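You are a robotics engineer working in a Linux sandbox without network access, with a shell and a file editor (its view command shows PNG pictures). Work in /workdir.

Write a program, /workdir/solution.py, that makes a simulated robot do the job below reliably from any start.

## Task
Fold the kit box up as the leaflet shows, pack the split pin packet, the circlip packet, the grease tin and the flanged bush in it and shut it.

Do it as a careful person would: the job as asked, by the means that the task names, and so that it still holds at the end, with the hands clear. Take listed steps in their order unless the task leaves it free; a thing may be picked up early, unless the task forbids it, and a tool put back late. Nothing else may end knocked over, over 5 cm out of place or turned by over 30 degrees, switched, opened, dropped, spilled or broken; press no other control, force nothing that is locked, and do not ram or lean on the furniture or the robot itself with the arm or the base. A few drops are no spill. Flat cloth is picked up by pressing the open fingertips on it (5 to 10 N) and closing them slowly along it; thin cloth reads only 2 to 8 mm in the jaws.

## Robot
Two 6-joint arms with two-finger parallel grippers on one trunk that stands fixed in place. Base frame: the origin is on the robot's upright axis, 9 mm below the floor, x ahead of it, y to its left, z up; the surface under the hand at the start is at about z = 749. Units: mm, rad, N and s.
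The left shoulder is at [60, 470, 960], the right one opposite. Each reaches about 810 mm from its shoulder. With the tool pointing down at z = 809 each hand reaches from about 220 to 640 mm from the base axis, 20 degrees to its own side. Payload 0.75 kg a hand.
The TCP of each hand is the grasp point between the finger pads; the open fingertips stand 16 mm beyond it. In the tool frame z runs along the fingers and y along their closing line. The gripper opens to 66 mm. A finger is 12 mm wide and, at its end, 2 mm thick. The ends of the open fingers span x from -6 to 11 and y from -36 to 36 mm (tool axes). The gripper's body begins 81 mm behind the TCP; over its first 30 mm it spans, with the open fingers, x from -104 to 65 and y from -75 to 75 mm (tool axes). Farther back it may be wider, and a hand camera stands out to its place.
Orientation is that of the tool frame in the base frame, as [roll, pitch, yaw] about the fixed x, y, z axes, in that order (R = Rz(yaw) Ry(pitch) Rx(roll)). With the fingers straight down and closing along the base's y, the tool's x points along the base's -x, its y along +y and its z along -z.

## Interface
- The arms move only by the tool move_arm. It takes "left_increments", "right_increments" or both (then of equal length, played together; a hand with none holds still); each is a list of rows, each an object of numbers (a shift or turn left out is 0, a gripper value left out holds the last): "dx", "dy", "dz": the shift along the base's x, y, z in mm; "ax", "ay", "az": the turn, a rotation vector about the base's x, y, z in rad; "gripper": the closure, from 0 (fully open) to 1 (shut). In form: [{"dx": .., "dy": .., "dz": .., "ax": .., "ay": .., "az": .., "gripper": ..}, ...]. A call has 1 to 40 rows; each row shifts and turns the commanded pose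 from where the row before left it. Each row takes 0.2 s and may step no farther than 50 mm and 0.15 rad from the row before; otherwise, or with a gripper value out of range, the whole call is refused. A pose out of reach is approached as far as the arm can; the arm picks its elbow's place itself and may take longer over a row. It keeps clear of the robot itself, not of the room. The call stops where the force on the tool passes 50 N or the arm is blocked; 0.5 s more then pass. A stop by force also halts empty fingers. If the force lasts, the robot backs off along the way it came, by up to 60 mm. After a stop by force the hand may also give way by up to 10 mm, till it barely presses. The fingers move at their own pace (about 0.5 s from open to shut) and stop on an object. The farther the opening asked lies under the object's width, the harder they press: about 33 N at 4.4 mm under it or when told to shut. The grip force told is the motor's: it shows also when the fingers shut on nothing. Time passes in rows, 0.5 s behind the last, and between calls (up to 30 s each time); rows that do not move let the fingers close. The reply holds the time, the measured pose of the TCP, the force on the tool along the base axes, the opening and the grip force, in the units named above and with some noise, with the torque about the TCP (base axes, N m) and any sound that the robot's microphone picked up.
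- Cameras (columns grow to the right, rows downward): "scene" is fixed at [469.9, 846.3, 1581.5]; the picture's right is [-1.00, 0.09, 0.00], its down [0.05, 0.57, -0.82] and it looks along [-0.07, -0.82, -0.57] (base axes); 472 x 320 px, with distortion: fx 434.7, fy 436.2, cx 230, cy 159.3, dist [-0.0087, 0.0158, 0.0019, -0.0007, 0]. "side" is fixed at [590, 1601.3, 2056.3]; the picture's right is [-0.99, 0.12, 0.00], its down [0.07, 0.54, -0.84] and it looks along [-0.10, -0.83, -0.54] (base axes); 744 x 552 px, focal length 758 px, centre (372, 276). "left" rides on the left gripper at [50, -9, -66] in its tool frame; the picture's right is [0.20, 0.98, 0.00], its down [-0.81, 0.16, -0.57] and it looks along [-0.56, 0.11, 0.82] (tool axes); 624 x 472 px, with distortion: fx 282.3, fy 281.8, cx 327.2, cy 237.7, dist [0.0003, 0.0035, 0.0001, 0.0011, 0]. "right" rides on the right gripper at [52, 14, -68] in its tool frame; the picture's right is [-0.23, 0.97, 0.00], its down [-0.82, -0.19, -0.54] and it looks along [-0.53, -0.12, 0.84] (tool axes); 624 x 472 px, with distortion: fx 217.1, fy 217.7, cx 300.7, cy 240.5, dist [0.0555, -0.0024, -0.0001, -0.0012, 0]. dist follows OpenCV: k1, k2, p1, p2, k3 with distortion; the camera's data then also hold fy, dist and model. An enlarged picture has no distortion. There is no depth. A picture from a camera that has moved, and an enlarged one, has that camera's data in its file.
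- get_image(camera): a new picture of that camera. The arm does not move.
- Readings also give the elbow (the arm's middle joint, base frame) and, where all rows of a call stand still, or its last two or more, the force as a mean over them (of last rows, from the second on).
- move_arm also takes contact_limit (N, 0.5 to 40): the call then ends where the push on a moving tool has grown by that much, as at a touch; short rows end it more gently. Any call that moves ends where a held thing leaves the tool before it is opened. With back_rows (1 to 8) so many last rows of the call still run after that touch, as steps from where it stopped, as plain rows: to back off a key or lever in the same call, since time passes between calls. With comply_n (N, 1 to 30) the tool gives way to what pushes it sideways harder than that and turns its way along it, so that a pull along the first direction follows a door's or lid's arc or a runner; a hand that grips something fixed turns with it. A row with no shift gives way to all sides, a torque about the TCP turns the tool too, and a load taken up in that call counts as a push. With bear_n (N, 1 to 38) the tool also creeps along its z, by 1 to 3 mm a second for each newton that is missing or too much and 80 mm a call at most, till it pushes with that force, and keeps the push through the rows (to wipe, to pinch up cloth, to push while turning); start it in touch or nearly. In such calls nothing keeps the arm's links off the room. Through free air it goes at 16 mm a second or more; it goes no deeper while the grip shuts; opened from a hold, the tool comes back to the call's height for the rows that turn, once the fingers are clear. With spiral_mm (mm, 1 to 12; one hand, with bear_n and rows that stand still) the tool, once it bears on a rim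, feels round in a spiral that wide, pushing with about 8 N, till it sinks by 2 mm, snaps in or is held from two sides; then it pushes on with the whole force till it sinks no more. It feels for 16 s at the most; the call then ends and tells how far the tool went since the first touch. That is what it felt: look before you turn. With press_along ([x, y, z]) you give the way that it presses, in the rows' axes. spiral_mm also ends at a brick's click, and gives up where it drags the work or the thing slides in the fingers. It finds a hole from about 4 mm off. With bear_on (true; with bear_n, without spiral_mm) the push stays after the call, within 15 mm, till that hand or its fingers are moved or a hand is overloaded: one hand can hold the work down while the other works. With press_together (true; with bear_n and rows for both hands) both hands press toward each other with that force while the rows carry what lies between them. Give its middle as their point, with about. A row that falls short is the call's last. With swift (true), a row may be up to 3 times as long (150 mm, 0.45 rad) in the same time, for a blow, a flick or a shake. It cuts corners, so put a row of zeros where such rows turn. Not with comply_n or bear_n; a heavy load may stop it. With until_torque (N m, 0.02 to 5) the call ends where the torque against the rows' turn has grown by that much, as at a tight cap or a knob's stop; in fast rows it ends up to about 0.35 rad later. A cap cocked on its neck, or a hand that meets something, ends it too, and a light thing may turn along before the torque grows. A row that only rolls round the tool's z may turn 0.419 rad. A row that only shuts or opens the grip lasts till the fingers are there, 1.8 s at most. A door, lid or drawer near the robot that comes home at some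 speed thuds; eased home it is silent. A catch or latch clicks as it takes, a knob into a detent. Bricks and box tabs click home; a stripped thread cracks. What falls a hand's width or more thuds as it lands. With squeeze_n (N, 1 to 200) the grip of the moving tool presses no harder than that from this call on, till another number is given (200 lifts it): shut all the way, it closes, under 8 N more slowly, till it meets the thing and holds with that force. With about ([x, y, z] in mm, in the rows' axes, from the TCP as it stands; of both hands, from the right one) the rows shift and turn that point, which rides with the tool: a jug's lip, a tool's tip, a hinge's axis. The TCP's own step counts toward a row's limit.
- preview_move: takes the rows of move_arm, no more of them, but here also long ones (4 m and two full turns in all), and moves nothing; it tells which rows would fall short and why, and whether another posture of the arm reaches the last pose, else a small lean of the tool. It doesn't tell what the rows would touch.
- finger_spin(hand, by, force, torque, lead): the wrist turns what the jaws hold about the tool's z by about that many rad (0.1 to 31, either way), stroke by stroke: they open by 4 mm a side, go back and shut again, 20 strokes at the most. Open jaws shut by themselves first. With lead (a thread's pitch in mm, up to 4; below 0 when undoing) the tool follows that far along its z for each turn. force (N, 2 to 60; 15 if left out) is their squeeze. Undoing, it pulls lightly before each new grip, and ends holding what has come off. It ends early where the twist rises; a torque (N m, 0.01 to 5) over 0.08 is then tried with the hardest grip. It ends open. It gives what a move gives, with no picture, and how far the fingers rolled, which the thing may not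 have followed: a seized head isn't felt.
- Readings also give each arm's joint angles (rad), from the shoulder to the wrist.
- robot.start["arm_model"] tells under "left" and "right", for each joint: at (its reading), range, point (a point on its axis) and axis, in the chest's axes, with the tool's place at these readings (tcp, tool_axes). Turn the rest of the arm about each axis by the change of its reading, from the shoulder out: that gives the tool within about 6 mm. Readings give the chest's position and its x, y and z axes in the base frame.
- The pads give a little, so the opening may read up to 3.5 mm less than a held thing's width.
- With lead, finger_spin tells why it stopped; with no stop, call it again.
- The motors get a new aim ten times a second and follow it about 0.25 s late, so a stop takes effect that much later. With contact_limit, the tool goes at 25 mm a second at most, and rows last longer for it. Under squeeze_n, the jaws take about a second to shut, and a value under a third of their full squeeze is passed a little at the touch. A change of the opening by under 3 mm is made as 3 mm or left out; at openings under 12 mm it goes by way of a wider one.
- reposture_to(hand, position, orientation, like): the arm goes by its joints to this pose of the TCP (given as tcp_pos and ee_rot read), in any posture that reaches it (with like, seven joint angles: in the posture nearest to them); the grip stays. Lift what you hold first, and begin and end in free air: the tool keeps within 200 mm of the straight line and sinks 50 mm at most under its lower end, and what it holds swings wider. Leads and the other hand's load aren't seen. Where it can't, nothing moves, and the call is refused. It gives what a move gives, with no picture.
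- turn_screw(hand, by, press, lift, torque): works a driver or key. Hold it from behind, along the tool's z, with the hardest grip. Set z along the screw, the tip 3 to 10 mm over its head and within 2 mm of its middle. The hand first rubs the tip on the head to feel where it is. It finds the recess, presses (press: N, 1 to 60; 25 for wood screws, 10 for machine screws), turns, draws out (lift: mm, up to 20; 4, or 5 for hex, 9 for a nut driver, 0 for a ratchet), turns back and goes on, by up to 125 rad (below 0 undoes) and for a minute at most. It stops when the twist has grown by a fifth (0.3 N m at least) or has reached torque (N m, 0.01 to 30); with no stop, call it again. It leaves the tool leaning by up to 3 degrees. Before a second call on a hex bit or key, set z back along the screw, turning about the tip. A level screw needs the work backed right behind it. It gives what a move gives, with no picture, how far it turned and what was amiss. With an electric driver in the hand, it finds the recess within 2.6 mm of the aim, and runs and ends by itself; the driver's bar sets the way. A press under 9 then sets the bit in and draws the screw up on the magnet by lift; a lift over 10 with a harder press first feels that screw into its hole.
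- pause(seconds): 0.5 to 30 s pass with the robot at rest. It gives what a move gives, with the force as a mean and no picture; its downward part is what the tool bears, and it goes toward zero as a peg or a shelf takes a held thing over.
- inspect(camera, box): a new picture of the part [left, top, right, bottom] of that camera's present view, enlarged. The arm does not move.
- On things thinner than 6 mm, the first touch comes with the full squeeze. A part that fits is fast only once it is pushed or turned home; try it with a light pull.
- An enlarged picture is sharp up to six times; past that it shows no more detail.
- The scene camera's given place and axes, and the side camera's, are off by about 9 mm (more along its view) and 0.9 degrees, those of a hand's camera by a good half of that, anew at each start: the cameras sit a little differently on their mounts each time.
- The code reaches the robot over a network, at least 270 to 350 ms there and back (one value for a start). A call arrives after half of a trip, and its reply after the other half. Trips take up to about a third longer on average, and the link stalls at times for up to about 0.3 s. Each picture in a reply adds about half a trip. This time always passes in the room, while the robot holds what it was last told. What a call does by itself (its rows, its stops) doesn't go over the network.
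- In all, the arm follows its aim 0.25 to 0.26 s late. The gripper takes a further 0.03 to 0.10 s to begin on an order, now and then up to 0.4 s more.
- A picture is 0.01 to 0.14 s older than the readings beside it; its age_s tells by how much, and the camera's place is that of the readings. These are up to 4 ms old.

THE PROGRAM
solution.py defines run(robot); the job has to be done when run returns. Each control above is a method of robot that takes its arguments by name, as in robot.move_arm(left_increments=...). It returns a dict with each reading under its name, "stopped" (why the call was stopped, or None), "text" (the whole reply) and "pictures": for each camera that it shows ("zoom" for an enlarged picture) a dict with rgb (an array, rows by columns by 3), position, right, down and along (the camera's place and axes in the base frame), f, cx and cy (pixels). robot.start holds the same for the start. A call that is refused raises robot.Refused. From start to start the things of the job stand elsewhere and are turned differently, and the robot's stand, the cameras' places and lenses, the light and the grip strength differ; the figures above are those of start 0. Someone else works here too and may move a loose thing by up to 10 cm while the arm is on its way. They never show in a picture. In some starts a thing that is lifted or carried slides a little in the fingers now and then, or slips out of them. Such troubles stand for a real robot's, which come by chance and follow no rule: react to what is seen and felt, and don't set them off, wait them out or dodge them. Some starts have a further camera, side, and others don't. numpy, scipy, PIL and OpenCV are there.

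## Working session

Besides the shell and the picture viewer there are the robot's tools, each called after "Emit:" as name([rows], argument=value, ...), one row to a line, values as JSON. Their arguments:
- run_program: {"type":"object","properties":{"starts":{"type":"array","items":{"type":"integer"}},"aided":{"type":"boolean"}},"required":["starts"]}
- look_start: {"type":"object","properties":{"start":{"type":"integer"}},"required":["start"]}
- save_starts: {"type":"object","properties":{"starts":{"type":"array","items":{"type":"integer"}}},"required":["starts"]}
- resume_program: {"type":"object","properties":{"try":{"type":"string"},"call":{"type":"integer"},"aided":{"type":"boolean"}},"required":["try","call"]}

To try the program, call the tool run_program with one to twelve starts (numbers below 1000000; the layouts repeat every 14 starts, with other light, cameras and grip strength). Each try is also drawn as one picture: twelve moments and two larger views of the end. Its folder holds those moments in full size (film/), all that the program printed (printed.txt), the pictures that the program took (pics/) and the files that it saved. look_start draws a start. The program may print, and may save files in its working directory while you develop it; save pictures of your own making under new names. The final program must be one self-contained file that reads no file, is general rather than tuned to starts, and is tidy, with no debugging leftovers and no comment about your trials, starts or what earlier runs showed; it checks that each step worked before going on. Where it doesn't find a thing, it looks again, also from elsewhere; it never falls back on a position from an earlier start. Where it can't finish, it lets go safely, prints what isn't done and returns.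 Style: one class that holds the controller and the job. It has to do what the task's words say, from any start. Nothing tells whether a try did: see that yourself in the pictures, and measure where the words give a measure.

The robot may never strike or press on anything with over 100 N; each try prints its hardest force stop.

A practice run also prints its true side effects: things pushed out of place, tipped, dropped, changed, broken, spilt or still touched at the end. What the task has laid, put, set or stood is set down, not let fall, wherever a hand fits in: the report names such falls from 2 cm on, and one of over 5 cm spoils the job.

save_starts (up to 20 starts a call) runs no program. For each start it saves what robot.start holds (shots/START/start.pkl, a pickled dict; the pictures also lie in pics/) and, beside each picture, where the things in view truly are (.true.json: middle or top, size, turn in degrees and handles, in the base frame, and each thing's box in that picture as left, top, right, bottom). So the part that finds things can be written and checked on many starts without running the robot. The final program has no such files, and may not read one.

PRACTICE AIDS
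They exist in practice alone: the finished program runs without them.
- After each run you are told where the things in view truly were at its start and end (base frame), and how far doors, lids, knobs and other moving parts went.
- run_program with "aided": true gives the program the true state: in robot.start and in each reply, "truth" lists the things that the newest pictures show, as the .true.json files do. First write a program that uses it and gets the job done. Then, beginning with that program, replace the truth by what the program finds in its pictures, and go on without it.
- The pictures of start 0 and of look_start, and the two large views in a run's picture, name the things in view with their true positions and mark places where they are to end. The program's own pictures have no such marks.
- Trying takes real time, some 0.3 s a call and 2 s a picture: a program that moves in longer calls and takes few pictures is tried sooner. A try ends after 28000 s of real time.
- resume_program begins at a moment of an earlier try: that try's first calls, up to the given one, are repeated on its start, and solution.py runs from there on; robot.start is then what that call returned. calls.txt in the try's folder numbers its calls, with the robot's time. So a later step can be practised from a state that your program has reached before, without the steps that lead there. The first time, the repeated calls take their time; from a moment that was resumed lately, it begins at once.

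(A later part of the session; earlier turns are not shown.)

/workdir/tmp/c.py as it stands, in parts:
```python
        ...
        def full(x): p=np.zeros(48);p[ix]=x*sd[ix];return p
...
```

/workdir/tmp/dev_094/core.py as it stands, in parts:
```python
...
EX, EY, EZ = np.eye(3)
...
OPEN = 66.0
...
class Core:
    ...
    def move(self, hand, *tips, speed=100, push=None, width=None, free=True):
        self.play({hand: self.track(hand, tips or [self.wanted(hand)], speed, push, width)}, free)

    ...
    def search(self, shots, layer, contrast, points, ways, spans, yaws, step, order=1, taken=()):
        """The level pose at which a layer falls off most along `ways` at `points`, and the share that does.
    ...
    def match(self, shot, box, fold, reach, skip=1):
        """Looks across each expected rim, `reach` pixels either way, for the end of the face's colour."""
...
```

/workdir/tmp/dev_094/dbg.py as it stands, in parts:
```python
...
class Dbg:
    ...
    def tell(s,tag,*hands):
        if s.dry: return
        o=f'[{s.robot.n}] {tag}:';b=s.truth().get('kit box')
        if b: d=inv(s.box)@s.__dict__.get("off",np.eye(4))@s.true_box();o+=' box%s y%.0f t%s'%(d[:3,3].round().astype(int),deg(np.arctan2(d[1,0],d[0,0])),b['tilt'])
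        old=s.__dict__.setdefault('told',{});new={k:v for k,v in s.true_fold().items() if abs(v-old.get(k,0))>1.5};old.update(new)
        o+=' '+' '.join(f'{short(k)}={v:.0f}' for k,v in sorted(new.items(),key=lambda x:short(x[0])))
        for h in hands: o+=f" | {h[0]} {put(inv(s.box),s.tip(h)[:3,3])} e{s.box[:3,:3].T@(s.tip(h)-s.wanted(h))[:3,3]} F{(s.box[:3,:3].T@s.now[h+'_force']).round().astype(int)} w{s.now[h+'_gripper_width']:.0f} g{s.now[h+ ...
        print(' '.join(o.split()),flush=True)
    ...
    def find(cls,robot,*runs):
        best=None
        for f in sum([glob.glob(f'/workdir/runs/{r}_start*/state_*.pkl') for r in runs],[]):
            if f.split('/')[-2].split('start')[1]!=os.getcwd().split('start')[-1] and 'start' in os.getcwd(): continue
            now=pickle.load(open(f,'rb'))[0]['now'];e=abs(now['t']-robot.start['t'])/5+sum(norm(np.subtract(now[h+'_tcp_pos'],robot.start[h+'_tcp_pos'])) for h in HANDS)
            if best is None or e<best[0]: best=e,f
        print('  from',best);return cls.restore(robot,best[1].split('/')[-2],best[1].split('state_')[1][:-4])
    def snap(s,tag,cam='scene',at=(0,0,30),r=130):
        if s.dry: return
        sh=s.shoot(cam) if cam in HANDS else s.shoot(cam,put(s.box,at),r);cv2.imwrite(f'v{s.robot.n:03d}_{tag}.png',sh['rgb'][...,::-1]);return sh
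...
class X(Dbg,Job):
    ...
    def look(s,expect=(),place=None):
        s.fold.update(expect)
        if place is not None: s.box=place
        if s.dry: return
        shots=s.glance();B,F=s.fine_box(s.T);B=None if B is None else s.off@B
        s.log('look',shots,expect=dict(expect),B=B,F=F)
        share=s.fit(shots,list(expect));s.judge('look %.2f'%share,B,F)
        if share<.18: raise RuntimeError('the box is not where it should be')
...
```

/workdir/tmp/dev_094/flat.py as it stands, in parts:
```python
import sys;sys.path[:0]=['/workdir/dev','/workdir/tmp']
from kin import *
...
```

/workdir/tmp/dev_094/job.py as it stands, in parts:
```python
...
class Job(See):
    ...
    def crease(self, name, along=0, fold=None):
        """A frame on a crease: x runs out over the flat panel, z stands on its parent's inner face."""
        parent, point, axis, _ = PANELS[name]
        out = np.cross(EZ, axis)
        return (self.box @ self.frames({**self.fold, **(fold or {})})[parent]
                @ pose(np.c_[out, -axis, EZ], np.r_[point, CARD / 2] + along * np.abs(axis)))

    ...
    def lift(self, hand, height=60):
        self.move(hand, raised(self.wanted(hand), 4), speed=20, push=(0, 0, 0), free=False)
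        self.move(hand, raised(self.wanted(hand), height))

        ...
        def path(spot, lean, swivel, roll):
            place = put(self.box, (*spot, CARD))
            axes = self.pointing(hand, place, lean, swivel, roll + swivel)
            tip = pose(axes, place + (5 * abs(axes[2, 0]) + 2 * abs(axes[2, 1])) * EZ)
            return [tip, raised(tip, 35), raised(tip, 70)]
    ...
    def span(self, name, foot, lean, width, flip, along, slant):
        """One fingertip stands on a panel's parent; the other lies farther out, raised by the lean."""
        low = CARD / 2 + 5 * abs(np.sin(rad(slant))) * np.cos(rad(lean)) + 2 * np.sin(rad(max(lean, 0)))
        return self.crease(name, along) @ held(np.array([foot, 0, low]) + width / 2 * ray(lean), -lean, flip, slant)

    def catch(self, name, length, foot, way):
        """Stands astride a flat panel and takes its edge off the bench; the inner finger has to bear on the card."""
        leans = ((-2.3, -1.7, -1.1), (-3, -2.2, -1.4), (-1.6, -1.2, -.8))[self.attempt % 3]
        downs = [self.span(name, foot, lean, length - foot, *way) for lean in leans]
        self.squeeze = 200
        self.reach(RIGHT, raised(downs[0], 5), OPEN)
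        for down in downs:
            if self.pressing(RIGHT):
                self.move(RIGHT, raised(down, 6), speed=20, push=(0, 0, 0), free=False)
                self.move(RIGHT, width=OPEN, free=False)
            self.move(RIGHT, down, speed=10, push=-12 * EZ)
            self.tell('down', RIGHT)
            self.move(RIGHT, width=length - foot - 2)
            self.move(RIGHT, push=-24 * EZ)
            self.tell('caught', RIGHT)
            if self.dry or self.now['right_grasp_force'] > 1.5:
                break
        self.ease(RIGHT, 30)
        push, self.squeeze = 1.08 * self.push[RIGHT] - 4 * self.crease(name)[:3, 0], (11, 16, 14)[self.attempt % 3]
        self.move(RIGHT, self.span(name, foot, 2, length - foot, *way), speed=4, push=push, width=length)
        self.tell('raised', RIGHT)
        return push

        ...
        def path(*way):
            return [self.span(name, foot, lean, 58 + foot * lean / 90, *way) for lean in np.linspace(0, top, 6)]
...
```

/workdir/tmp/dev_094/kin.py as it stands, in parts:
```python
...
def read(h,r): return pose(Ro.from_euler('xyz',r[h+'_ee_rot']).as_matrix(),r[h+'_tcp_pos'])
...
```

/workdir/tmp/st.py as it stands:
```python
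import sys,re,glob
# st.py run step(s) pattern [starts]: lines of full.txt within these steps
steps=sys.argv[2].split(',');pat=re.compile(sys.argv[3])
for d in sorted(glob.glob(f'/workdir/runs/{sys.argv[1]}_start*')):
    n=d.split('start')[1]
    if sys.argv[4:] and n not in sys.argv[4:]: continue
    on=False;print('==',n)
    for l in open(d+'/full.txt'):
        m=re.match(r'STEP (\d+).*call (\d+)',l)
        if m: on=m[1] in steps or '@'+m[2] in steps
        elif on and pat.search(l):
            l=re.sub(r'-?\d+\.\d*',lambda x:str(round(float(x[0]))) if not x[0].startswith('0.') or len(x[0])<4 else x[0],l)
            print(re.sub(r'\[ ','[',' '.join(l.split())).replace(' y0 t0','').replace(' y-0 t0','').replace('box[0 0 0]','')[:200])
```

```bash
cd /workdir; sed -n 1,400p dev/core.py
```

```text
"""Folds the kit box, packs the four parts from the tray into it and shuts it."""
import contextlib
import copy
import itertools
import re

import cv2
import numpy as np
from scipy.ndimage import map_coordinates
from scipy.optimize import least_squares
from scipy.signal import fftconvolve
from scipy.spatial import ConvexHull
from scipy.spatial.transform import Rotation

inv, norm, rad = np.linalg.inv, np.linalg.norm, np.radians
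deg = np.degrees  # dev
EX, EY, EZ = np.eye(3)


def rx(a):
    c, s = np.cos(a), np.sin(a)
    return np.array([[1, 0, 0], [0, c, -s], [0, s, c]])


def ry(a):
    c, s = np.cos(a), np.sin(a)
    return np.array([[c, 0, s], [0, 1, 0], [-s, 0, c]])


def rz(a):
    c, s = np.cos(a), np.sin(a)
    return np.array([[c, -s, 0], [s, c, 0], [0, 0, 1]])


def turn(vector):
    return cv2.Rodrigues(np.array(vector, float))[0]


def turn_of(matrix):
    return Rotation.from_matrix(matrix).as_rotvec()


def pose(rotation=None, place=(0, 0, 0)):
    frame = np.eye(4)
    frame[:3, 3] = place
    if rotation is not None:
        frame[:3, :3] = rotation
    return frame


def put(frame, points):
    return np.asarray(points, float) @ frame[:3, :3].T + frame[:3, 3]


def unit(vector):
    vector = np.asarray(vector, float)
    return vector / np.maximum(norm(vector, axis=-1, keepdims=True), 1e-9)


def heading(frame):
    return np.arctan2(frame[1, 0], frame[0, 0])


def blend(first, second, share):
    swing = turn(share * turn_of(second[:3, :3] @ first[:3, :3].T))
    return pose(swing @ first[:3, :3], first[:3, 3] + share * (second[:3, 3] - first[:3, 3]))


def lattice(spans, step):
    axes = [np.linspace(low, high, int(np.ceil((high - low) / step)) + 1) for low, high in spans]
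    return np.stack(np.meshgrid(*axes, indexing='ij'), -1).reshape(-1, len(spans))


def sample(image, pixels):
    return map_coordinates(image, [pixels[..., 1], pixels[..., 0]], order=1, mode='constant')


# The arms. Joint angles are mirrored for the left arm so that both share one model.
HANDS = {'left': -1, 'right': 1}
OTHER = {'left': 'right', 'right': 'left'}
UPPER_ARM, FOREARM, HAND = np.array([59.55, 0, 300]), 300.0, 199.8
LOW = np.array([-3.05, -1.81, 0.25, -3.05, -1.83, -3.05])
HIGH = np.array([3.05, 1.22, 3.10, 3.05, 2.19, 3.05])
GIVE = np.array([18, 4, 4, 40, 15, 40]) * 1e-3      # rad per N m
TIP = pose(place=(4.2, 0, 16))                         # the fingertips in the tool frame
OPEN = 66.0
FINGER = np.array([(x, y, z) for z, xs, ys in (
    (16, (-2, 10), (0, 2)), (-32, (-18, 21), (3, 22)), (-50, (-25, 29), (5, 26)),
    (-62, (-25, 27), (5, 26)), (-80, (-20, 15), (5, 26))) for x in xs for y in ys], float)
FINGER_FACES = np.unique(ConvexHull(FINGER).equations.round(3), axis=0)
BLOCKS = np.array([((-38, 32), (-75, 75), (-112, -81)), ((-106, -30), (-25, 25), (-135, -84)),
                   ((-32, 32), (-38, 38), (-225, -110)), ((36, 68), (-32, 32), (-92, -56))], float)
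BALL = 34 * np.r_[np.eye(3), -np.eye(3), unit(list(itertools.product((1, -1), repeat=3)))]
PLATFORM = lattice([(-200, 184), (-620, 620), (772, 838)], 2000)
SHELL = np.concatenate([lattice(block, 30) for block in BLOCKS])

# The blank, in its own frame: x to the right, y toward the lid, z up from the bench.
# Each panel: its parent, a point on its crease, the crease's axis and its outline.
CARD = 3.0
BENCH = 742.0                                          # a first guess; the cameras measure it


def both_halves(half):
    return half + [(-x, y) for x, y in reversed(half)]


PANELS = {
    'floor': (None, None, None, both_halves([(101.5, -71.5), (101.5, 71.5)])),
    'front': ('floor', (0, -71.5), -EX, both_halves([(103, -120.7), (103, -77.5), (101.5, -71.5)])),
    'top': ('front', (0, -120.7), -EX, both_halves([(99, -127.7), (99, -120.7)])),
    'inner': ('top', (0, -127.7), -EX, both_halves(
        [(39, -174.8), (41, -177.7), (71, -177.7), (73, -174.8), (96.4, -174.8), (99, -127.7)])),
    'back': ('floor', (0, 71.5), EX, both_halves([(101.3, 71.5), (101.3, 120.7)])),
    'lid': ('back', (0, 120.7), EX, both_halves([(97, 120.7), (97, 254.2)])),
    'flap': ('lid', (0, 254.2), EX, both_halves([(92.4, 254.2), (80.3, 294.3)])),
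}
for _s in (1, -1):
    for _name, _parent, _point, _axis, _outline in (
            ('side', 'floor', (101.5, 0), -_s * EY,
             [(101.5, -68.2), (150.7, -68.2), (150.7, 68.2), (101.5, 68.2)]),
            ('front ear', ('side', _s), (126.7, -68.2), -EX,
             [(104.5, -128.4), (138.8, -128.4), (148.7, -108.3), (148.7, -68.2), (104.5, -68.2)]),
            ('back ear', ('side', _s), (126.7, 68.2), EX,
             [(104.5, 68.2), (148.7, 68.2), (148.7, 104.3), (138.8, 124.5), (104.5, 124.5)]),
            ('wing', 'lid', (97, 187), -_s * EY,
             [(97, 126.8), (104.2, 128), (113.4, 133.7), (122.6, 144.1), (130.6, 157.1),
              (137.8, 171.3), (137.8, 231.2), (97, 247.3)])):
        PANELS[_name, _s] = (_parent, (_s * _point[0], _point[1]), _axis,
                             [(_s * x, y) for x, y in _outline][::_s])
CREASES = [name for name in PANELS if name != 'floor']


def rim_points():
    """Points round each panel: its number, the place, the way out, and the number of the panel creased there."""
    for number, (name, panel) in enumerate(PANELS.items()):
        ring = np.pad(panel[3], ((0, 0), (0, 1)))
        for a, b in zip(ring, np.roll(ring, -1, 0)):
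            length, way = norm(b - a), unit(b - a)
            out = np.cross(way, EZ)
            crease = sum(k for k, (parent, point, axis, _) in enumerate(PANELS.values())
                         if k and (parent == name or k == number) and abs(axis @ way) > .99 and abs((a[:2] - point) @ out[:2]) < 1)
            for along in np.linspace(2.5, length - 2.5, int(length / 5) + 1) if length > 8 else ():
                yield number, a + along * way, out, crease


RIMS = [np.array(column) for column in zip(*rim_points())]
BOUNDS = np.array([np.resize(ConvexHull(panel[3]).equations, (8, 3)) for panel in PANELS.values()])


class Core:
    """Controller."""
    squeeze = 200
    dry = clicked = False

    def __init__(self, robot):
        self.robot = robot
        self.now = robot.start
        chest = np.array(robot.start['chest position'])
        self.shoulder = {h: chest + robot.start['arm_model'][h]['point'][1] for h in HANDS}
        self.zero = {h: np.zeros(6) for h in HANDS}          # true joint angles less the readings
        self.mount = {}                                      # each hand camera in its tool frame
        self.aim = {h: pose(place=8 * EZ) @ self.reading(h) for h in HANDS}      # the commanded pose
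        self.drift = {h: np.zeros(6) for h in HANDS}         # the way each joint last moved
        self.push = {h: np.zeros(3) for h in HANDS}
        self.width = {h: self.now[h + '_gripper_width'] for h in HANDS}
        self.goal = {h: self.joints(h) for h in HANDS}
        self.lag, self.lag_spread = {}, {}
        for hand in HANDS:
            self.lag[hand] = np.r_[np.zeros(6), 2.5, 2, 6, 1.5, 3, 4, 2, 4, 2, 1.4, np.zeros(6)]
            spread = np.r_[3, 3, 4, 15, 15, 8, .5, .5, 5, 1, 2, 2, 1, 2, 1, .4, np.ones(6)]
            self.lag_spread[hand] = np.diag(spread ** 2)
            self.mount[hand] = inv(self.reading(hand)) @ self.lens_pose(robot.start['pictures'][hand])
        self.fixed = {name: self.lens_pose(shot) for name, shot in robot.start['pictures'].items()
                      if name not in HANDS}
        self.lens = {name: {k: v for k, v in shot.items() if k != 'rgb'}
                     for name, shot in robot.start['pictures'].items()}
        self.rest = {'left': np.array([-.55, -.2, 1.85, 0, 1.45, 0]), 'right': np.array([.3, -.2, 1.85, 0, 1.45, 0])}
        self.box = None
        self.fold = dict.fromkeys(CREASES, 0.0)

    # ------------------------------------------------------------------ kinematics

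    def chain(self, hand, q):
        """The joints' axes, a point on each axis, and the tool frame."""
        waist = rz(q[0])
        elbow = self.shoulder[hand] + waist @ ry(q[1]) @ UPPER_ARM
        fore = waist @ ry(q[1] + q[2]) @ rz(q[3])
        wrist = elbow + FOREARM * fore[:, 2]
        tool = fore @ ry(q[4]) @ rz(q[5])
        axes = np.array([EZ, waist[:, 1], waist[:, 1], fore[:, 2], fore[:, 1], tool[:, 2]])
        points = np.array([self.shoulder[hand]] * 2 + [elbow] + [wrist] * 3)
        return axes, points, pose(tool, wrist + HAND * tool[:, 2])

    def solve(self, hand, tool, near):
        """The joint angles nearest to `near` for a tool frame; out of reach, the stretched arm."""
        wrist = tool[:3, 3] - HAND * tool[:3, 2] - self.shoulder[hand]
        upper, crank = norm(UPPER_ARM), np.arctan2(UPPER_ARM[0], UPPER_ARM[2])
        bend = np.arccos(np.clip((wrist @ wrist - upper ** 2 - FOREARM ** 2) / (2 * upper * FOREARM), -1, 1))
        lean = (np.arctan2(np.hypot(*wrist[:2]), wrist[2])
                - np.arctan2(FOREARM * np.sin(bend), upper + FOREARM * np.cos(bend)))
        waist = np.arctan2(wrist[1], wrist[0])
        m = (rz(waist) @ ry(lean + bend)).T @ tool[:3, :3]
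        q = np.array([waist, lean - crank, bend + crank, np.arctan2(m[1, 2], m[0, 2]),
                      np.arccos(np.clip(m[2, 2], -1, 1)), np.arctan2(m[2, 1], -m[2, 0])])
        if near is None:
            return q
        flipped = q + [0, 0, 0, np.pi, -2 * q[4], np.pi]
        options = [near + (x - near + np.pi) % (2 * np.pi) - np.pi for x in (q, flipped)]
        return min(options, key=lambda x: np.abs(x - near).sum())

    def reading(self, hand):
        return pose(Rotation.from_euler('xyz', self.now[hand + '_ee_rot']).as_matrix(),
                    self.now[hand + '_tcp_pos'])

    def joints(self, hand):
        if self.dry:
            return self.goal[hand]
        s = HANDS[hand]
        told = np.delete(self.now[hand + '_joint angles'], 2) * [s, 1, 1, s, 1, s]
        tool = self.reading(hand)
        axes, points, model = self.chain(hand, told)
        miss = np.r_[(tool[:3, 3] - model[:3, 3]) / .1, turn_of(tool[:3, :3] @ model[:3, :3].T) / 1e-3]
        slope = np.r_[np.cross(axes, model[:3, 3] - points).T / .1, axes.T / 1e-3]
        return told + np.linalg.solve(slope.T @ slope + np.eye(6) / 7e-4 ** 2, slope.T @ miss)

    def tip_at(self, hand, q):
        return self.chain(hand, q + self.zero[hand])[2] @ TIP

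    def joints_for(self, hand, tip, near):
        zero = self.zero[hand]
        return self.solve(hand, tip @ inv(TIP), None if near is None else near + zero) - zero

    def tip(self, hand):
        """Where the fingertips truly are."""
        return self.tip_at(hand, self.joints(hand))

    def wanted(self, hand):
        """Where the fingertips were last sent."""
        return self.tip_at(hand, self.goal[hand])

    # ------------------------------------------------------------------ motion

    def lag_terms(self, hand, q, drift, relief=0):
        """Maps the lag model (aim offset, sag, friction, local rest) to each joint's lag in rad."""
        axes, points, tool = self.chain(hand, q)
        weights = ((1, .79, .27 * points[1] + .73 * points[2]), (2, .73, .37 * points[2] + .63 * points[3]),
                   (5, .96, put(tool, (-15, 0, -106))))
        load = np.zeros(6)
        for last, mass, place in weights:
            load[:last + 1] += (np.cross(place - points, -9.81e-3 * mass * EZ) * axes).sum(1)[:last + 1]
        slope = np.r_[np.cross(axes, tool[:3, 3] - points).T * 1e-3, axes.T * .2]
        offset = np.linalg.solve(slope.T @ slope + 1e-4 * np.eye(6), slope.T) * [1, 1, 1, .2, .2, .2]
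        return 1e-3 * np.c_[offset, np.diag(load)[:, [1, 2, 4]], -np.diag(drift),
                            -np.eye(6)[1] * drift * np.abs(load - relief), np.eye(6)]

    def learn_lag(self, hand, travel):
        """Kalman update of the lag model from an arm at rest in free air."""
        q = self.joints(hand)
        terms = self.lag_terms(hand, q, self.drift[hand])
        axes, points, tool = self.chain(hand, q)
        slope = np.r_[np.cross(axes, tool[:3, 3] - points).T / .6, axes.T / 4e-3]
        miss = slope @ (q - self.solve(hand, self.aim[hand], q) - terms @ self.lag[hand])
        terms = slope @ terms
        spread = self.lag_spread[hand]
        spread[-6:, -6:] += np.diag([1, 2, 3, 2, 2, 2]) ** 2 * min(1, .1 + 3 * travel)
        gain = spread @ terms.T @ inv(terms @ spread @ terms.T + np.eye(6))
        self.lag[hand] = self.lag[hand] + gain @ miss
        self.lag_spread[hand] = spread - gain @ terms @ spread
        self.advance(hand, self.lag[hand][:6] * np.repeat((1, 1e-3), 3))
        self.lag[hand][:6] = 0

    def advance(self, hand, step):
        self.aim[hand] = pose(turn(step[3:]) @ self.aim[hand][:3, :3], self.aim[hand][:3, 3] + step[:3])

    def row(self, hand, q, push, width):
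        """The rows that bring the joints to q, with the fingertips pushing as asked."""
        self.drift[hand] = np.clip(self.drift[hand] + (q - self.goal[hand]) / 8e-4, -1, 1)
        self.goal[hand], self.push[hand], self.width[hand] = q, push, width
        axes, points, tool = self.chain(hand, q)
        torque = np.cross(axes, (tool @ TIP)[:3, 3] - points) @ push * 1e-3
        order = q - self.lag_terms(hand, q, self.drift[hand], torque) @ self.lag[hand] + GIVE * torque
        aim, last = self.chain(hand, order)[2], self.aim[hand]
        step = np.r_[aim[:3, 3] - last[:3, 3], turn_of(aim[:3, :3] @ last[:3, :3].T)]
        step /= max(1, norm(step[:3]) / 45, norm(step[3:]) / .14)
        self.advance(hand, step)
        row = dict(zip(('dx', 'dy', 'dz', 'ax', 'ay', 'az'), step.tolist()))
        return dict(row, gripper=float(np.clip(1 - width / OPEN, 0, 1)))

    def play(self, tracks, free=True):
        """Plays one list of (joints, push, width) for each hand, a row for each entry."""
        if self.dry:
            for hand, track in tracks.items():
                self.goal[hand], self.push[hand], self.width[hand] = track[-1]
            return
        before, length, done = dict(self.goal), max(map(len, tracks.values())), 0
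        while done < length:
            count = -(-(length - done) // -(-(length - done) // 40))
            rows = {hand + '_increments': [self.row(hand, *track[min(done + k, len(track) - 1)]) for k in range(count)]
                    for hand, track in tracks.items()}
            self.now = self.robot.move_arm(**rows, squeeze_n=self.squeeze)
            self.clicked |= 'click' in self.now['text']
            fault = self.now['stopped']
            if fault:
                for hand in HANDS:
                    if hand in tracks or hand + ' hand' in fault:
                        self.resume(hand, hand + ' hand' in fault)
                slip = re.search(r'row (\d+).*left the tool', fault)
                if not slip:
                    raise RuntimeError(f"a move was {fault.split(' (the')[0]}")
                print('  slip stop', slip[1])  # dev
                count = int(slip[1]) - (done + int(slip[1]) == length)
            done += count
        for hand in tracks:
            if hand + ' hand out of reach' in self.now['text']:
                print('  out of reach', hand)  # dev
                self.resume(hand, False)
                if norm((self.tip(hand) - self.tip_at(hand, tracks[hand][-1][0]))[:3, 3]) > 12:
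                    raise RuntimeError(f'the {hand} hand fell short')
            elif free and norm(self.push[hand]) < .01:
                self.learn_lag(hand, np.abs(self.goal[hand] - before[hand]).max())

    def resume(self, hand, reset):
        """Takes the commanded pose up again after a stop: it was reset to the reading, or is reckoned from it."""
        q = self.goal[hand] = self.joints(hand)
        self.push[hand], self.aim[hand] = np.zeros(3), self.reading(hand)
        if not reset:
            self.aim[hand] = self.chain(hand, q - self.lag_terms(hand, q, self.drift[hand]) @ self.lag[hand])[2]
            self.lag_spread[hand][:6, :6] += np.diag([6, 6, 6, 20, 20, 20]) ** 2

    def track(self, hand, tips, speed, push=None, width=None):
        """Rows through the fingertip poses, eased in and out; push and width change on the way."""
        rate, last = min(.55, speed / 60), self.wanted(hand)
        postures, places, times = [self.goal[hand]], [-1], [0]
        for index, tip in enumerate(tips):
            length, angle = norm(tip[:3, 3] - last[:3, 3]), norm(turn_of(tip[:3, :3] @ last[:3, :3].T))
            count = int(max(length / 8, angle / .03)) + 1
            for share in np.arange(1, count + 1) / count:
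                q = self.joints_for(hand, blend(last, tip, share), postures[-1])
                times.append(times[-1] + max(length / count / speed, angle / count / rate,
                                             np.abs(q - postures[-1]).max() / rate / 1.2, 1e-3))
                postures.append(q)
                places.append(index - 1 + share)
            last = tip
        postures = np.array(postures)
        if (postures[1:] < LOW).any() or (postures[1:] > HIGH).any():
            raise RuntimeError(f'the {hand} hand cannot reach')
        count = int(np.ceil(times[-1] / .2)) + 2
        pace = np.minimum(1, np.minimum(np.arange(1, count + 1) / 2, np.arange(count, 0, -1) / 3))
        pushes = np.vstack([self.push[hand], self.push[hand] if push is None else push])
        widths = np.atleast_1d(self.width[hand] if width is None else width)
        rows = []
        for share in np.cumsum(pace) / pace.sum():
            place = np.interp(share * times[-1], times, places)
            stage = share if len(pushes) == 2 else place + 1
            rows.append((np.array([np.interp(share * times[-1], times, column) for column in postures.T]),
                         np.array([np.interp(stage, np.arange(len(pushes)), column) for column in pushes.T]),
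                         np.interp(place, np.arange(len(widths)), widths)))
        return rows

    def move(self, hand, *tips, speed=100, push=None, width=None, free=True):
        self.play({hand: self.track(hand, tips or [self.wanted(hand)], speed, push, width)}, free)

    def settle(self, hand, within=1.0):
        for _ in range(3):
            if norm(self.tip(hand)[:3, 3] - self.wanted(hand)[:3, 3]) < within:
                break
            goal, self.goal[hand] = self.goal[hand], self.joints(hand)
            self.play({hand: [(goal, self.push[hand], self.width[hand])]})

    def wait(self, seconds):
        if not self.dry:
            self.now = self.robot.pause(seconds=seconds)

    def swing(self, hand, q, width=None):
        """Goes through free air by the joints."""
        start = self.goal[hand]
        tips = [self.tip_at(hand, start + share * (q - start)) for share in np.linspace(0, 1, 13)[1:]]
        self.move(hand, *tips, speed=170, width=width)

    # ------------------------------------------------------------------ cameras

    @staticmethod
    def lens_pose(shot):
        u, _, v = np.linalg.svd(np.c_[shot['right'], shot['down'], shot['along']])
        return pose(u @ v, shot['position'])

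    @staticmethod
    def pixels(shot, points):
        """Projects points given in the camera's frame."""
        depth = np.maximum(points[..., 2], 1e-3)
        x, y = points[..., 0] / depth, points[..., 1] / depth
        k = shot.get('dist', np.zeros(5))
        r = np.minimum(x * x + y * y, 3.5)
        gain = 1 + r * (k[0] + r * (k[1] + r * k[4]))
        a, b = np.clip(x, -2, 2), np.clip(y, -2, 2)
        u = x * gain + 2 * k[2] * a * b + k[3] * (r + 2 * a * a)
        v = y * gain + 2 * k[3] * a * b + k[2] * (r + 2 * b * b)
        return np.stack([shot['f'] * u + shot['cx'], shot.get('fy', shot['f']) * v + shot['cy']], -1)

    def hulls(self, hand, q, width):
```

```bash
cd /workdir; cat > tmp/pr.py <<'E'
import sys,re,glob
for run in sys.argv[1:]:
  for d in sorted(glob.glob(f'/workdir/runs/{run}_start*')):
    n=d.split('start')[1];out=[];step=None
    try: L=open(d+'/full.txt').read().splitlines()
    except: continue
    for i,l in enumerate(L):
        m=re.match(r'STEP (\d+)',l)
        if m: step=m[1]
        if 'raised:' in l and i+1<len(L) and 'prised' in L[i+1]:
            g=lambda s:int(re.search(r' g(-?\d+)',s)[1]); w=lambda s:int(re.search(r' w(\d+)',s)[1])
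            F=lambda s:re.search(r'F\[(.*?)\]',s)[1].split()[2]
            ok=g(L[i+1])>2
            ok2='' if i+2>=len(L) or 'prised' not in L[i+2] else ('+' if g(L[i+2])>2 else '-')
            out.append(f"{step}{'+' if ok else 'X'}{ok2}"+('' if ok else f"(c{w(L[i-1])}/{g(L[i-1])} r{w(l)}/{g(l)} F{F(l)})"))
    print(run,n,' '.join(out))
E
python tmp/pr.py 078 081 082 083 084 085 087 094
```

```text
078 141 
078 143 
078 146 
078 147 
078 149 
078 151 
078 152 
078 153 
081 154 
081 156 
081 157 
081 158 
081 160 
081 161 
081 163 
081 164 
081 165 
081 167 
082 169 0++ 0++ 1++ 6+ 9++ 10++
082 173 0++ 1++ 6+ 8++ 9++ 10++
082 175 0++ 1++ 6+ 8+- 9++ 10++
082 176 0++ 0++ 1++ 6+ 9++ 10++
082 177 0++ 0++ 1++ 6+ 9++ 10++
082 178 0++ 1++ 6+ 8++ 9++ 10++
082 179 0+- 0+- 1++ 6+ 8++ 9++ 10X-(c57/3 r56/10 F17) 10+- 10++
082 180 0++ 1+- 1++ 6+ 8++ 9++ 10++
082 181 0+- 0+- 1++ 6+ 8++ 9++ 10++
082 189 0++ 1++ 6+ 8++ 9++ 10++
082 193 0++ 1++ 6+
082 195 0++ 1++ 6+ 8++ 9++ 10++
083 161 0++ 1++ 6+
083 163 0++ 0++ 1++ 6+
083 165 0++ 1++ 6+
083 167 0+- 0++ 1++ 6+
083 173 0++ 1++ 6+
083 175 0++ 1++ 6+
083 177 0++ 0++ 1++ 6+
083 179 0++ 1++ 6+
083 180 0++ 1++ 6+
083 189 0++ 1++ 6+
083 193 0++ 1++ 6+
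083 195 
084 161 0++ 1++ 6+
084 163 0++ 0++ 1++ 6+ 10++ 11++
084 165 0++ 1++ 6+ 9++ 10++ 11++
084 167 0++ 1++ 6+ 0++
084 168 0++ 0++ 1++ 6+ 10++ 11++
084 171 0++ 1++ 6+
084 173 0++ 1++ 6+
084 177 0++ 0++ 1++ 6+
084 180 0++ 1++ 6+
084 189 0++ 1++ 6+ 9++ 10++ 11++
084 193 0++ 1++ 6+
084 195 0++ 1++ 6+
085 161 0++ 1++ 6+ 8++ 9X-(c60/7 r59/9 F21) 9++ 10++
085 165 0++ 1++ 6+ 8++ 9++ 10++
085 167 0++ 1++ 6+ 6+ 6+ 6+
085 168 0++ 0++ 1++ 6+ 9++ 10++
085 171 0+- 0++ 1++ 6+ 8++ 9++ 10X-(c58/7 r58/9 F18) 10+- 10++
085 173 0++ 1++ 6+ 8++ 9++ 10++
085 177 0++ 0++ 1++ 6+ 9++ 10++
085 180 0++ 1X-(c59/10 r59/9 F24) 1++ 6+ 8++ 9++ 10++
085 193 0++ 1++ 6+ 8++ 9++ 10++
085 195 0++ 1++ 6+ 8++ 9++ 10++
087 167 0++ 1++ 6+ 8++ 9X-(c58/6 r58/8 F22) 9++ 10++
087 197 0++ 0++ 1++ 6+ 9++ 10++
087 199 0++ 1++ 6+ 8++ 9++ 10+- 10++
087 201 0++ 1++ 6+ 8++ 9++ 10++
087 203 0++ 1++ 6+
087 205 0++ 0++ 1++ 6+ 9++ 10X-(c61/10 r61/10 F20) 10++
087 206 0++ 1++ 6+ 8++ 9++ 10++
087 207 0++ 1++ 6+
087 208 0++ 1++ 6+ 8++ 9++ 10++
087 210 0++ 0++ 1++ 6+ 9++ 10X-(c57/5 r57/9 F17) 10++
094 212 0++ 0++ 1++ 6+ 9++ 10++
094 213 0++ 1++ 6X(c58/0 r53/0 F19) 6+ 8++ 9++ 10++
094 214 0++ 1++
094 215 0++ 1++ 6+ 8++ 9++ 10++
094 216 0++ 0X-(c58/6 r57/10 F26) 0X-(c57/3 r55/16 F21) 0X-(c58/5 r58/12 F25) 0X-(c57/2 r56/10 F23) 0X-(c57/3 r55/15 F17)
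094 217 0++ 1++ 6+ 8++ 9++ 10++
094 218 0++ 0++ 1++ 6+ 9++ 10++
094 219 0++ 0++ 1+- 1++ 6+ 9++ 10++
094 220 0++ 1++ 6+ 8++ 9++ 10++
094 221 0++ 1++ 6+ 8++ 9++ 10++
094 222 0+- 0++ 1++ 6+ 8++ 9++ 10++
094 223 0++ 1++ 6+ 8++ 9+- 9++ 10++
```

```bash
cd /workdir; for n in 213 215 217 219 220 222; do python tmp/st.py 094 0,1 'caught|raised|prised' $n | cut -c1-150; done; grep STEP runs/094_start216/full.txt; grep -h -A2 -B2 "\[15[12]\]" runs/094_start216/full.txt
```

```text
== 213
[81] caught:  | r [122 1 1] e[0 1 -1] F[3 -2 27] w59 g7
[82] raised: box[-1 1 0] y-1 t0 Rs=4 | r [120 0 3] e[-1 0 -1] F[4 -1 20] w58 g10
[83] prised: box[-5 3 0] y-2 t0 Rs=18 | r [115 -1 10] e[-5 -1 -1] F[5 -1 19] w57 g10
[84] prised: box[-7 3 0] y-3 t0 Rs=42 | r [107 -2 18] e[-8 -2 -2] F[8 -2 30] w55 g6
[119] caught: box[-3 0 0] | r [-122 0 2] e[0 0 0] F[-2 0 27] w60 g13
[120] raised: box[2 1 0] y1 t0 Ls=5 | r [-118 0 3] e[4 0 -1] F[-6 1 22] w60 g12
[121] prised: box[4 3 0] y1 t0 Ls=20 | r [-114 0 10] e[6 0 -1] F[-7 1 24] w60 g10
[122] prised: box[4 3 0] y1 t0 Ls=47 | r [-108 0 20] e[6 0 -1] F[1 -4 33] w56 g6
== 215
[86] caught: box[2 0 0] | r [123 -1 2] e[1 -1 0] F[2 0 24] w59 g6
[87] raised:  y-1 t0 Rs=5 | r [121 -1 4] e[-1 -1 0] F[10 -2 25] w58 g10
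[88] prised: box[-3 2 0] y-1 t0 Rs=19 | r [116 -1 10 ] e[-4 -1 -1] F[9 -2 24] w57 g10
[89] prised: box[-6 3 0] y-2 t0 Rs=43 | r [108 -1 19 ] e[-7 -1 -1] F[9 -1 29] w55 g9
[129] caught: box[-1 0 0] | r [-121 0 2] e[1 0 0] F[0 -1 27] w62 g12
[130] raised: box[-1 1 0] Ls=5 | r [-120 0 4] e[2 0 0] F[-11 1 24] w62 g11
[131] prised: box[2 1 0] Ls=20 | r [-116 0 11] e[4 0 -1] F[-8 1 26] w61 g10
[132] prised: box[2 1 0] Ls=48 | r [-109 0 21] e[6 0 0] F[0 0 31] w57 g7
== 217
[70] caught:  | r [121 21 1] e[0 1 0] F[1 -2 21] w58 g8
[71] raised:  Rs=4 | r [121 21 3] e[-1 1 -1] F[7 1 21] w58 g9
[72] prised: box[-2 1 0] Rs=19 | r [118 21 9] e[-2 1 -1] F[10 -1 26] w57 g9
[73] prised: box[-4 1 0] y-1 t0 Rs=43 | r [111 21 19] e[-4 1 -2] F[10 0 31] w55 g6
[120] caught: box[1 0 0] | r [-121 0 2 ] e[1 0 -1] F[0 -2 27] w59 g8
[121] raised: box[1 0 0] Ls=5 | r [-120 -1 4] e[2 -1 -1] F[-9 2 23] w58 g10
[122] prised: box[3 2 0] y1 t0 Ls=20 | r [-116 -1 10] e[4 -1 -2] F[-9 0 24] w57 g10
[123] prised: box[3 2 0] y1 t0 Ls=45 | r [-110 -1 19] e[4 -1 -2] F[-3 -1 33] w55 g6
== 219
[98] caught: box[1 0 0] | r [110 200 2] e[1 -1 0] F[0 2 21] w60 g12
[99] raised: box[1 0 0] Rw=5 | r [110 200 4] e[1 -1 -1] F[8 -1 24] w59 g12
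[100] prised: box[-5 2 0] y-1 t0 Rw=22 | r [106 200 10] e[-1 -2 -1] F[8 -1 26] w58 g10
[101] prised: box[-7 2 0] y-1 t0 Rw=51 | r [98 200 18 ] e[-3 -1 -2] F[9 -1 29] w53 g6
[154] caught: box[1 0 0] | r [121 1 1] e[0 1 0] F[1 -1 22] w59 g10
[155] raised: box[1 0 0] Rs=5 | r [121 1 4] e[-1 1 0] F[8 0 23] w59 g10
[156] prised: box[-3 1 0] y-1 t0 Rs=19 | r [116 0 10] e[-4 0 -1] F[8 -1 23] w58 g9
[157] prised: box[-5 3 0] y-2 t0 Rs=43 | r [108 0 19] e[-6 0 -1] F[10 0 28] w55 g6
[195] caught: box[-1 0 0] | r [-122 -19 2] e[-1 1 0] F[2 -1 29] w58 g6
[196] raised: box[2 0 0] Ls=4 | r [-120 -20 4] e[2 0 -1] F[-10 1 24] w57 g9
[197] prised: box[4 3 0] y1 t0 Ls=18 | r [-116 -20 10] e[4 0 -1] F[-9 1 26] w57 g8
[198] prised: box[4 3 0] y1 t0 Ls=3 | r [-107 -20 17] e[8 0 -4] F[-1 -2 30] w47 g0
[214] caught: box[0 -1 0] | r [-122 -19 3] e[0 1 0] F[2 -3 25] w57 g3
[215] raised: box[4 1 0] y1 t0 Ls=6 | r [-119 -19 4 ] e[3 1 -1 ] F[-11 1 25] w54 g13
[216] prised: box[6 3 0] y2 t0 Ls=20 | r [-114 -20 10] e[6 0 -2] F[-10 2 24] w54 g10
[217] prised: box[7 3 0] y2 t0 Ls=44 | r [-109 -19 19 ] e[6 1 -2] F[-7 1 30] w52 g5
== 220
[73] caught: box[2 0 0] | r [123 1 2] e[1 1 0] F[2 -3 25] w59 g8
[74] raised: box[2 1 0] Rs=5 | r [122 0 4] e[1 0 -1] F[7 -3 27] w59 g9
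[75] prised: box[-3 2 0] y-1 t0 Rs=18 | r [117 0 10] e[-4 0 -1 ] F[6 -1 24] w58 g10
[76] prised: box[-5 3 0] y-2 t0 Rs=42 | r [109 0 18] e[-6 0 -2] F[8 -1 28] w55 g6
[116] caught: box[-1 1 0] y1 t0 | r [-120 -1 1 ] e[2 -1 -1] F[0 0 28] w60 g12
[117] raised: box[1 0 0] y1 t0 Ls=5 | r [-118 -2 3] e[4 -2 -1 ] F[-8 2 22] w60 g11
[118] prised: box[2 0 0] y1 t0 Ls=20 | r [-116 -2 9] e[4 -2 -1] F[-7 1 25] w59 g9
[119] prised: box[2 1 0] y1 t0 Ls=46 | r [-110 -2 19] e[4 -2 -1] F[-2 -4 32] w56 g8
== 222
[87] caught: box[2 0 0] | r [123 -1 1] e[1 -1 -1] F[1 0 27] w59 g10
[88] raised: box[1 1 0] Rs=5 | r [121 -2 3] e[0 -2 -1] F[6 -1 22] w59 g9
[89] prised: box[-4 2 0] y-1 t0 Rs=18 | r [115 -1 9] e[-5 -1 -1] F[7 0 21] w58 g9
[90] prised: box[-5 2 0] y-1 t0 Rs=4 | r [107 -2 16] e[-8 -2 -4] F[6 0 24] w48 g0
[103] caught: box[2 1 0] | r [125 -1 1] e[3 -1 0] F[3 -1 28] w56 g1
[108] caught: box[-1 1 0] | r [121 0 1] e[-1 0 -1] F[0 -1 20] w58 g7
[109] raised: box[-1 1 0] Rs=9 | r [121 -1 3] e[-1 -1 -1] F[6 -1 23] w55 g16
[110] prised: box[-5 4 0] y-2 t0 Rs=22 | r [116 -1 9] e[-4 -1 -2] F[7 -1 22] w54 g15
[111] prised: box[-9 4 0] y-2 t0 Rs=45 | r [108 -1 17] e[-7 -1 -3] F[8 1 28] w52 g5
[155] caught: box[-1 0 0] | r [-123 -44 2] e[-1 1 -1] F[-2 -1 26] w58 g6
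[156] raised: box[3 1 0] Ls=4 | r [-118 -44 3] e[4 1 -2] F[-9 0 23] w57 g9
[157] prised: box[4 3 0] y1 t0 Ls=18 | r [-114 -44 10] e[6 1 -2] F[-8 1 24] w56 g10
[158] prised: box[5 3 0] y1 t0 Ls=42 | r [-110 -44 19] e[5 1 -2] F[-6 0 24] w52 g6
STEP 0 fold the right side t=124 call 66
STEP 0 fold the right side t=321 call 161
STEP 0 fold the right side t=360 call 182
STEP 0 fold the right side t=420 call 213
STEP 0 fold the right side t=452 call 231
STEP 0 fold the right side t=525 call 267
[148] down: box[0 0 0] y0 t0 | r [123.7 -3.5 0.9] e[ 2. -3.5 -0.9] F[ 0 -1 10] w66 g0
[150] caught: box[3 0 0] y0 t0 | r [123.8 -3.2 0.9] e[ 2.1 -3.2 -1. ] F[ 3 -3 29] w58 g6
[151] raised: box[2 0 0] y-1 t0 Rs=5 | r [122.7 -3.3 3. ] e[ 1. -3.3 -1. ] F[ 8 -3 26] w57 g10
[152] prised: box[-2 3 0] y-2 t0 Rs=0 | r [114.2 -2.8 8.1] e[-5.9 -2.8 -2.4] F[ 2 0 12] w48 g0
[153] prised: box[-2 3 0] y-2 t0 | r [109.1 -3. 15.5] e[-5.7 -3. -4.7] F[ 7 1 22] w46 g0
[161] look 0.81: box[0 0 0] y0 t0
```

```bash
cd /workdir; cat > solution.py <<'E'
import sys,os;sys.path[:0]=['/workdir/dev']
from dbg import *
@guarded
def run(robot):
    s=X.find(robot,'094');s.attempt=0
    name=('side',1);length=49.2;foot=length-58;way=(1,0,0)
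    for sq,pull,down in ((11,4,26),(22,2,32)):
        push=s.catch(name,length,foot,way)
        s.squeeze=sq;push=-down*EZ-pull*s.crease(name)[:3,0]
        for lean in (4,6,8,10,12,14):
            s.move(R,s.span(name,foot,lean,58+foot*lean/90,*way),speed=20,push=push,width=length-(sq>11)*6)
            s.tell('lean %d'%lean,R)
            if lean in (6,10): s.snap('p','right')
            if s.now['right_grasp_force']<2: break
        s.move(R,push=-3*EZ);s.move(R,width=OPEN);s.move(R,s.span(name,foot,2,64,*way),speed=20);s.lift(R);s.look({name:0})
E
```

```text
(no output)
```

Emit:
resume_program(try="094_start216", call=161, aided=true)

```text
start 216: the program ran to its end; ended at 391 s after 44 calls; force stops 0; side effects: none; picture: runs/095_start216/film.png
truly, at the start (base frame, mm): kit box middle [302.0, -199.0, 747.0], turned -142.0 degrees; split pin packet middle [549.0, 12.0, 758.0], turned 42.0 degrees; kit box inside top [303.0, -200.0, 748.0], turned -142.0 degrees; circlip packet middle [476.0, -65.0, 758.0], turned 83.0 degrees; grease tin middle [420.0, 16.0, 758.0], turned 122.0 degrees; flanged bush middle [469.0, 54.0, 758.0], turned 75.0 degrees; kit box left front ear middle [342.0, -44.0, 747.0], turned to -0.0 degrees (shut 90.0, open 0.0); service kit tray middle [469.0, 11.0, 752.0], turned -135.0 degrees; kit box back wall middle [361.0, -275.0, 747.0], turned to -0.0 degrees (shut 90.0, open 0.0); kit box left back ear middle [461.0, -197.0, 747.0], turned to 0.0 degrees (shut 90.0, open 0.0); kit box left side middle [402.0, -121.0, 747.0], turned to 0.0 degrees (shut 90.0, open 0.0); kit box inner wall middle [210.0, -79.0, 747.0], turned to -0.0 degrees (shut 90.0, open 0.0); kit box lid middle [417.0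, -347.0, 747.0], turned to 0.0 degrees (shut 90.0, open 0.0); kit box wall top middle [226.0, -100.0, 747.0], turned to -0.0 degrees (shut 90.0, open 0.0); kit box front wall middle [243.0, -122.0, 747.0], turned to -0.0 degrees (shut 90.0, open 0.0); kit box right back ear middle [261.0, -351.0, 747.0], turned to 0.0 degrees (shut 90.0, open 0.0)
truly, at the end (base frame, mm): kit box middle [372.0, -260.0, 747.0], turned -109.0 degrees; split pin packet middle [549.0, 12.0, 758.0], turned 42.0 degrees; kit box inside top [374.0, -260.0, 749.0], turned -109.0 degrees; circlip packet middle [476.0, -65.0, 758.0], turned 83.0 degrees; grease tin middle [420.0, 16.0, 758.0], turned 122.0 degrees; flanged bush middle [469.0, 54.0, 758.0], turned 75.0 degrees; kit box right side middle [331.0, -379.0, 749.0], turned to 5.5 degrees (shut 90.0, open 0.0); kit box right front ear middle [239.0, -346.0, 749.0], turned to 0.0 degrees (shut 90.0, open 0.0); kit box right back ear middle [421.0, -410.0, 749.0], turned to 0.0 degrees (shut 90.0, open 0.0); kit box front wall middle [281.0, -228.0, 747.0], turned to 0.0 degrees (shut 90.0, open 0.0); kit box back wall middle [463.0, -291.0, 747.0], turned to -0.0 degrees (shut 90.0, open 0.0); kit box wall top middle [255.0, -219.0, 747.0], turned to -0.0 degrees (shut 90.0, open 0.0); kit box right lid wing middle [521.0, -411.0, 765.0], turned to 99.4 degrees (shut 90.0, open 0.0); kit box inner wall middle [229.0, -210.0, 747.0], turned to -0.0 degrees (shut 90.0, open 0.0); kit box lid middle [549.0, -321.0, 747.0], turned to 0.0 degrees (shut 90.0, open 0.0); kit box left side middle [414.0, -141.0, 747.0], turned to 0.0 degrees (shut 90.0, open 0.0)
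truly, parts that move: kit box left front ear turns from 90 (shut) to 0 (open) degrees: -0 at the start, -0 to 0.1 on the way, 0.1 at the end; kit box back wall turns from 90 (shut) to 0 (open) degrees: -0 at the start, -0 to 0.1 on the way, -0 at the end; kit box left back ear turns from 90 (shut) to 0 (open) degrees: 0 at the start, 0 to 0 on the way, 0 at the end; kit box left side turns from 90 (shut) to 0 (open) degrees: 0 at the start, 0 to 0 on the way, 0 at the end; kit box inner wall turns from 90 (shut) to 0 (open) degrees: -0 at the start, -0 to -0 on the way, -0 at the end; kit box lid turns from 90 (shut) to 0 (open) degrees: 0 at the start, -0.2 to 0 on the way, 0 at the end; kit box wall top turns from 90 (shut) to 0 (open) degrees: -0 at the start, -0 to -0 on the way, -0 at the end; kit box front wall turns from 90 (shut) to 0 (open) degrees: -0 at the start, -0 to 0.1 on the way, 0 at the end
```

```bash
cd /workdir; ls runs | tail -2; cat runs/095*/full.txt; ls runs/095*
```

```text
094_start223
095_start216
  from (np.float64(1.1839503235220314), '/workdir/runs/094_start216/state_161.pkl')
[164] down: box[0 0 0] y0 t0 | r [123.5 -2.6 0.8] e[ 1.8 -2.6 -1. ] F[ 2 0 11] w66 g0
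[166] caught: box[3 0 0] y0 t0 | r [123.4 -2.4 1. ] e[ 1.7 -2.4 -0.9] F[ 2 1 22] w58 g6
[167] raised: box[1 1 0] y0 t0 Rs=5 | r [121.8 -2. 2.9] e[ 0.1 -2. -1.2] F[ 7 -4 22] w57 g9
[168] lean 4: box[0 1 0] y-1 t0 Rs=7 | r [121.6 -1.8 4.1] e[ 0.2 -1.8 -1.1] F[ 6 -4 23] w57 g9
[169] lean 6: box[0 1 0] y-1 t0 Rs=9 | r [120.7 -1.6 5. ] e[-0.6 -1.6 -1.2] F[ 8 -3 22] w57 g9
[171] lean 8: box[-1 2 0] y-1 t0 Rs=11 | r [118.9 -1.8 5.9] e[-2.1 -1.8 -1.4] F[ 8 -3 24] w57 g11
[172] lean 10: box[-3 3 0] y-1 t0 Rs=13 | r [118. -1.6 6.8] e[-2.8 -1.6 -1.5] F[ 7 -4 22] w57 g10
[174] lean 12: box[-3 3 0] y-1 t0 Rs=15 | r [117.4 -1.4 7.7] e[-3.1 -1.4 -1.6] F[ 8 -4 26] w56 g10
[175] lean 14: box[-3 3 0] y-1 t0 Rs=17 | r [117. -1.3 8.6] e[-3.2 -1.3 -1.7] F[ 8 -2 24] w56 g10
[183] look 0.84: box[0 0 0] y0 t0 Rs=2
[186] down: box[0 0 0] y0 t0 | r [123.8 -2.3 0.7] e[ 2.1 -2.3 -1.2] F[ 3 -1 16] w65 g0
[188] caught: box[2 0 0] y0 t0 | r [122.6 -1.7 0.9] e[ 0.9 -1.7 -1. ] F[ 2 -3 26] w58 g6
[189] raised: box[1 0 0] y0 t0 Rs=7 | r [122.1 -1.7 3. ] e[ 0.4 -1.7 -1.1] F[ 8 -4 27] w58 g10
[190] lean 4: box[1 0 0] y0 t0 Rs=9 | r [121.7 -1.4 4.2] e[ 0.3 -1.4 -0.9] F[ 8 -5 35] w58 g21
[191] lean 6: box[1 0 0] y0 t0 Rs=11 | r [121.7 -1.3 5.1] e[ 0.5 -1.3 -1.1] F[ 7 -4 30] w58 g20
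[193] lean 8: box[1 0 0] y0 t0 Rs=13 | r [121.3 -1.5 6. ] e[ 0.3 -1.5 -1.2] F[ 7 -4 30] w58 g20
[194] lean 10: box[1 0 0] y0 t0 Rs=16 | r [121.1 -1.3 6.9] e[ 0.3 -1.3 -1.4] F[ 8 -4 31] w57 g20
[196] lean 12: box[1 0 0] y0 t0 Rs=18 | r [120.6 -1.2 7.9] e[ 0.1 -1.2 -1.4] F[ 8 -6 32] w57 g19
[197] lean 14: box[1 0 0] y0 t0 Rs=20 | r [120.4 -1.2 8.7] e[ 0.2 -1.2 -1.7] F[ 8 -5 33] w57 g19
[205] look 0.81: box[0 0 0] y0 t0 Rs=6
calls.txt
film
film.png
full.txt
lag.pkl
log_0183_look.pkl
log_0205_look.pkl
pics
printed.txt
solution.py
v170_p.png
v173_p.png
v192_p.png
v195_p.png
```

```bash
cd /workdir; cat > tmp/drv_pr.py <<'E'
import sys,os;sys.path[:0]=['/workdir/dev']
from dbg import *
@guarded
def run(robot):
    s=X.find(robot,'094');s.attempt=0
    name=('side',1);length=49.2;foot=length-58;way=(1,0,0)
    for sq,sq2,pull,down,speed in VARS:
        push=s.catch(name,length,foot,way);print(' ',sq,sq2,pull,down,speed)
        push=push*EZ*down-pull*s.crease(name)[:3,0]
        tips=[s.span(name,foot,lean,58+foot*lean/90,*way) for lean in np.linspace(0,36,6)]
        for s.squeeze,part in ((sq,tips[1:3]),(sq2,tips[3:])):
            s.move(R,*part,speed=speed,push=push,width=length);s.tell('prised',R)
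            if s.now['right_grasp_force']<2: break
        else: return
        s.move(R,push=-3*EZ);s.move(R,width=OPEN);s.move(R,s.span(name,foot,2,64,*way),speed=20);s.lift(R);s.look({name:0})
E
sed 's/VARS/((11,8,4,1,20),(11,8,4,1,8),(11,8,2,1,20),(18,12,2,1.2,20))/' tmp/drv_pr.py > solution.py
```

```text
(no output)
```

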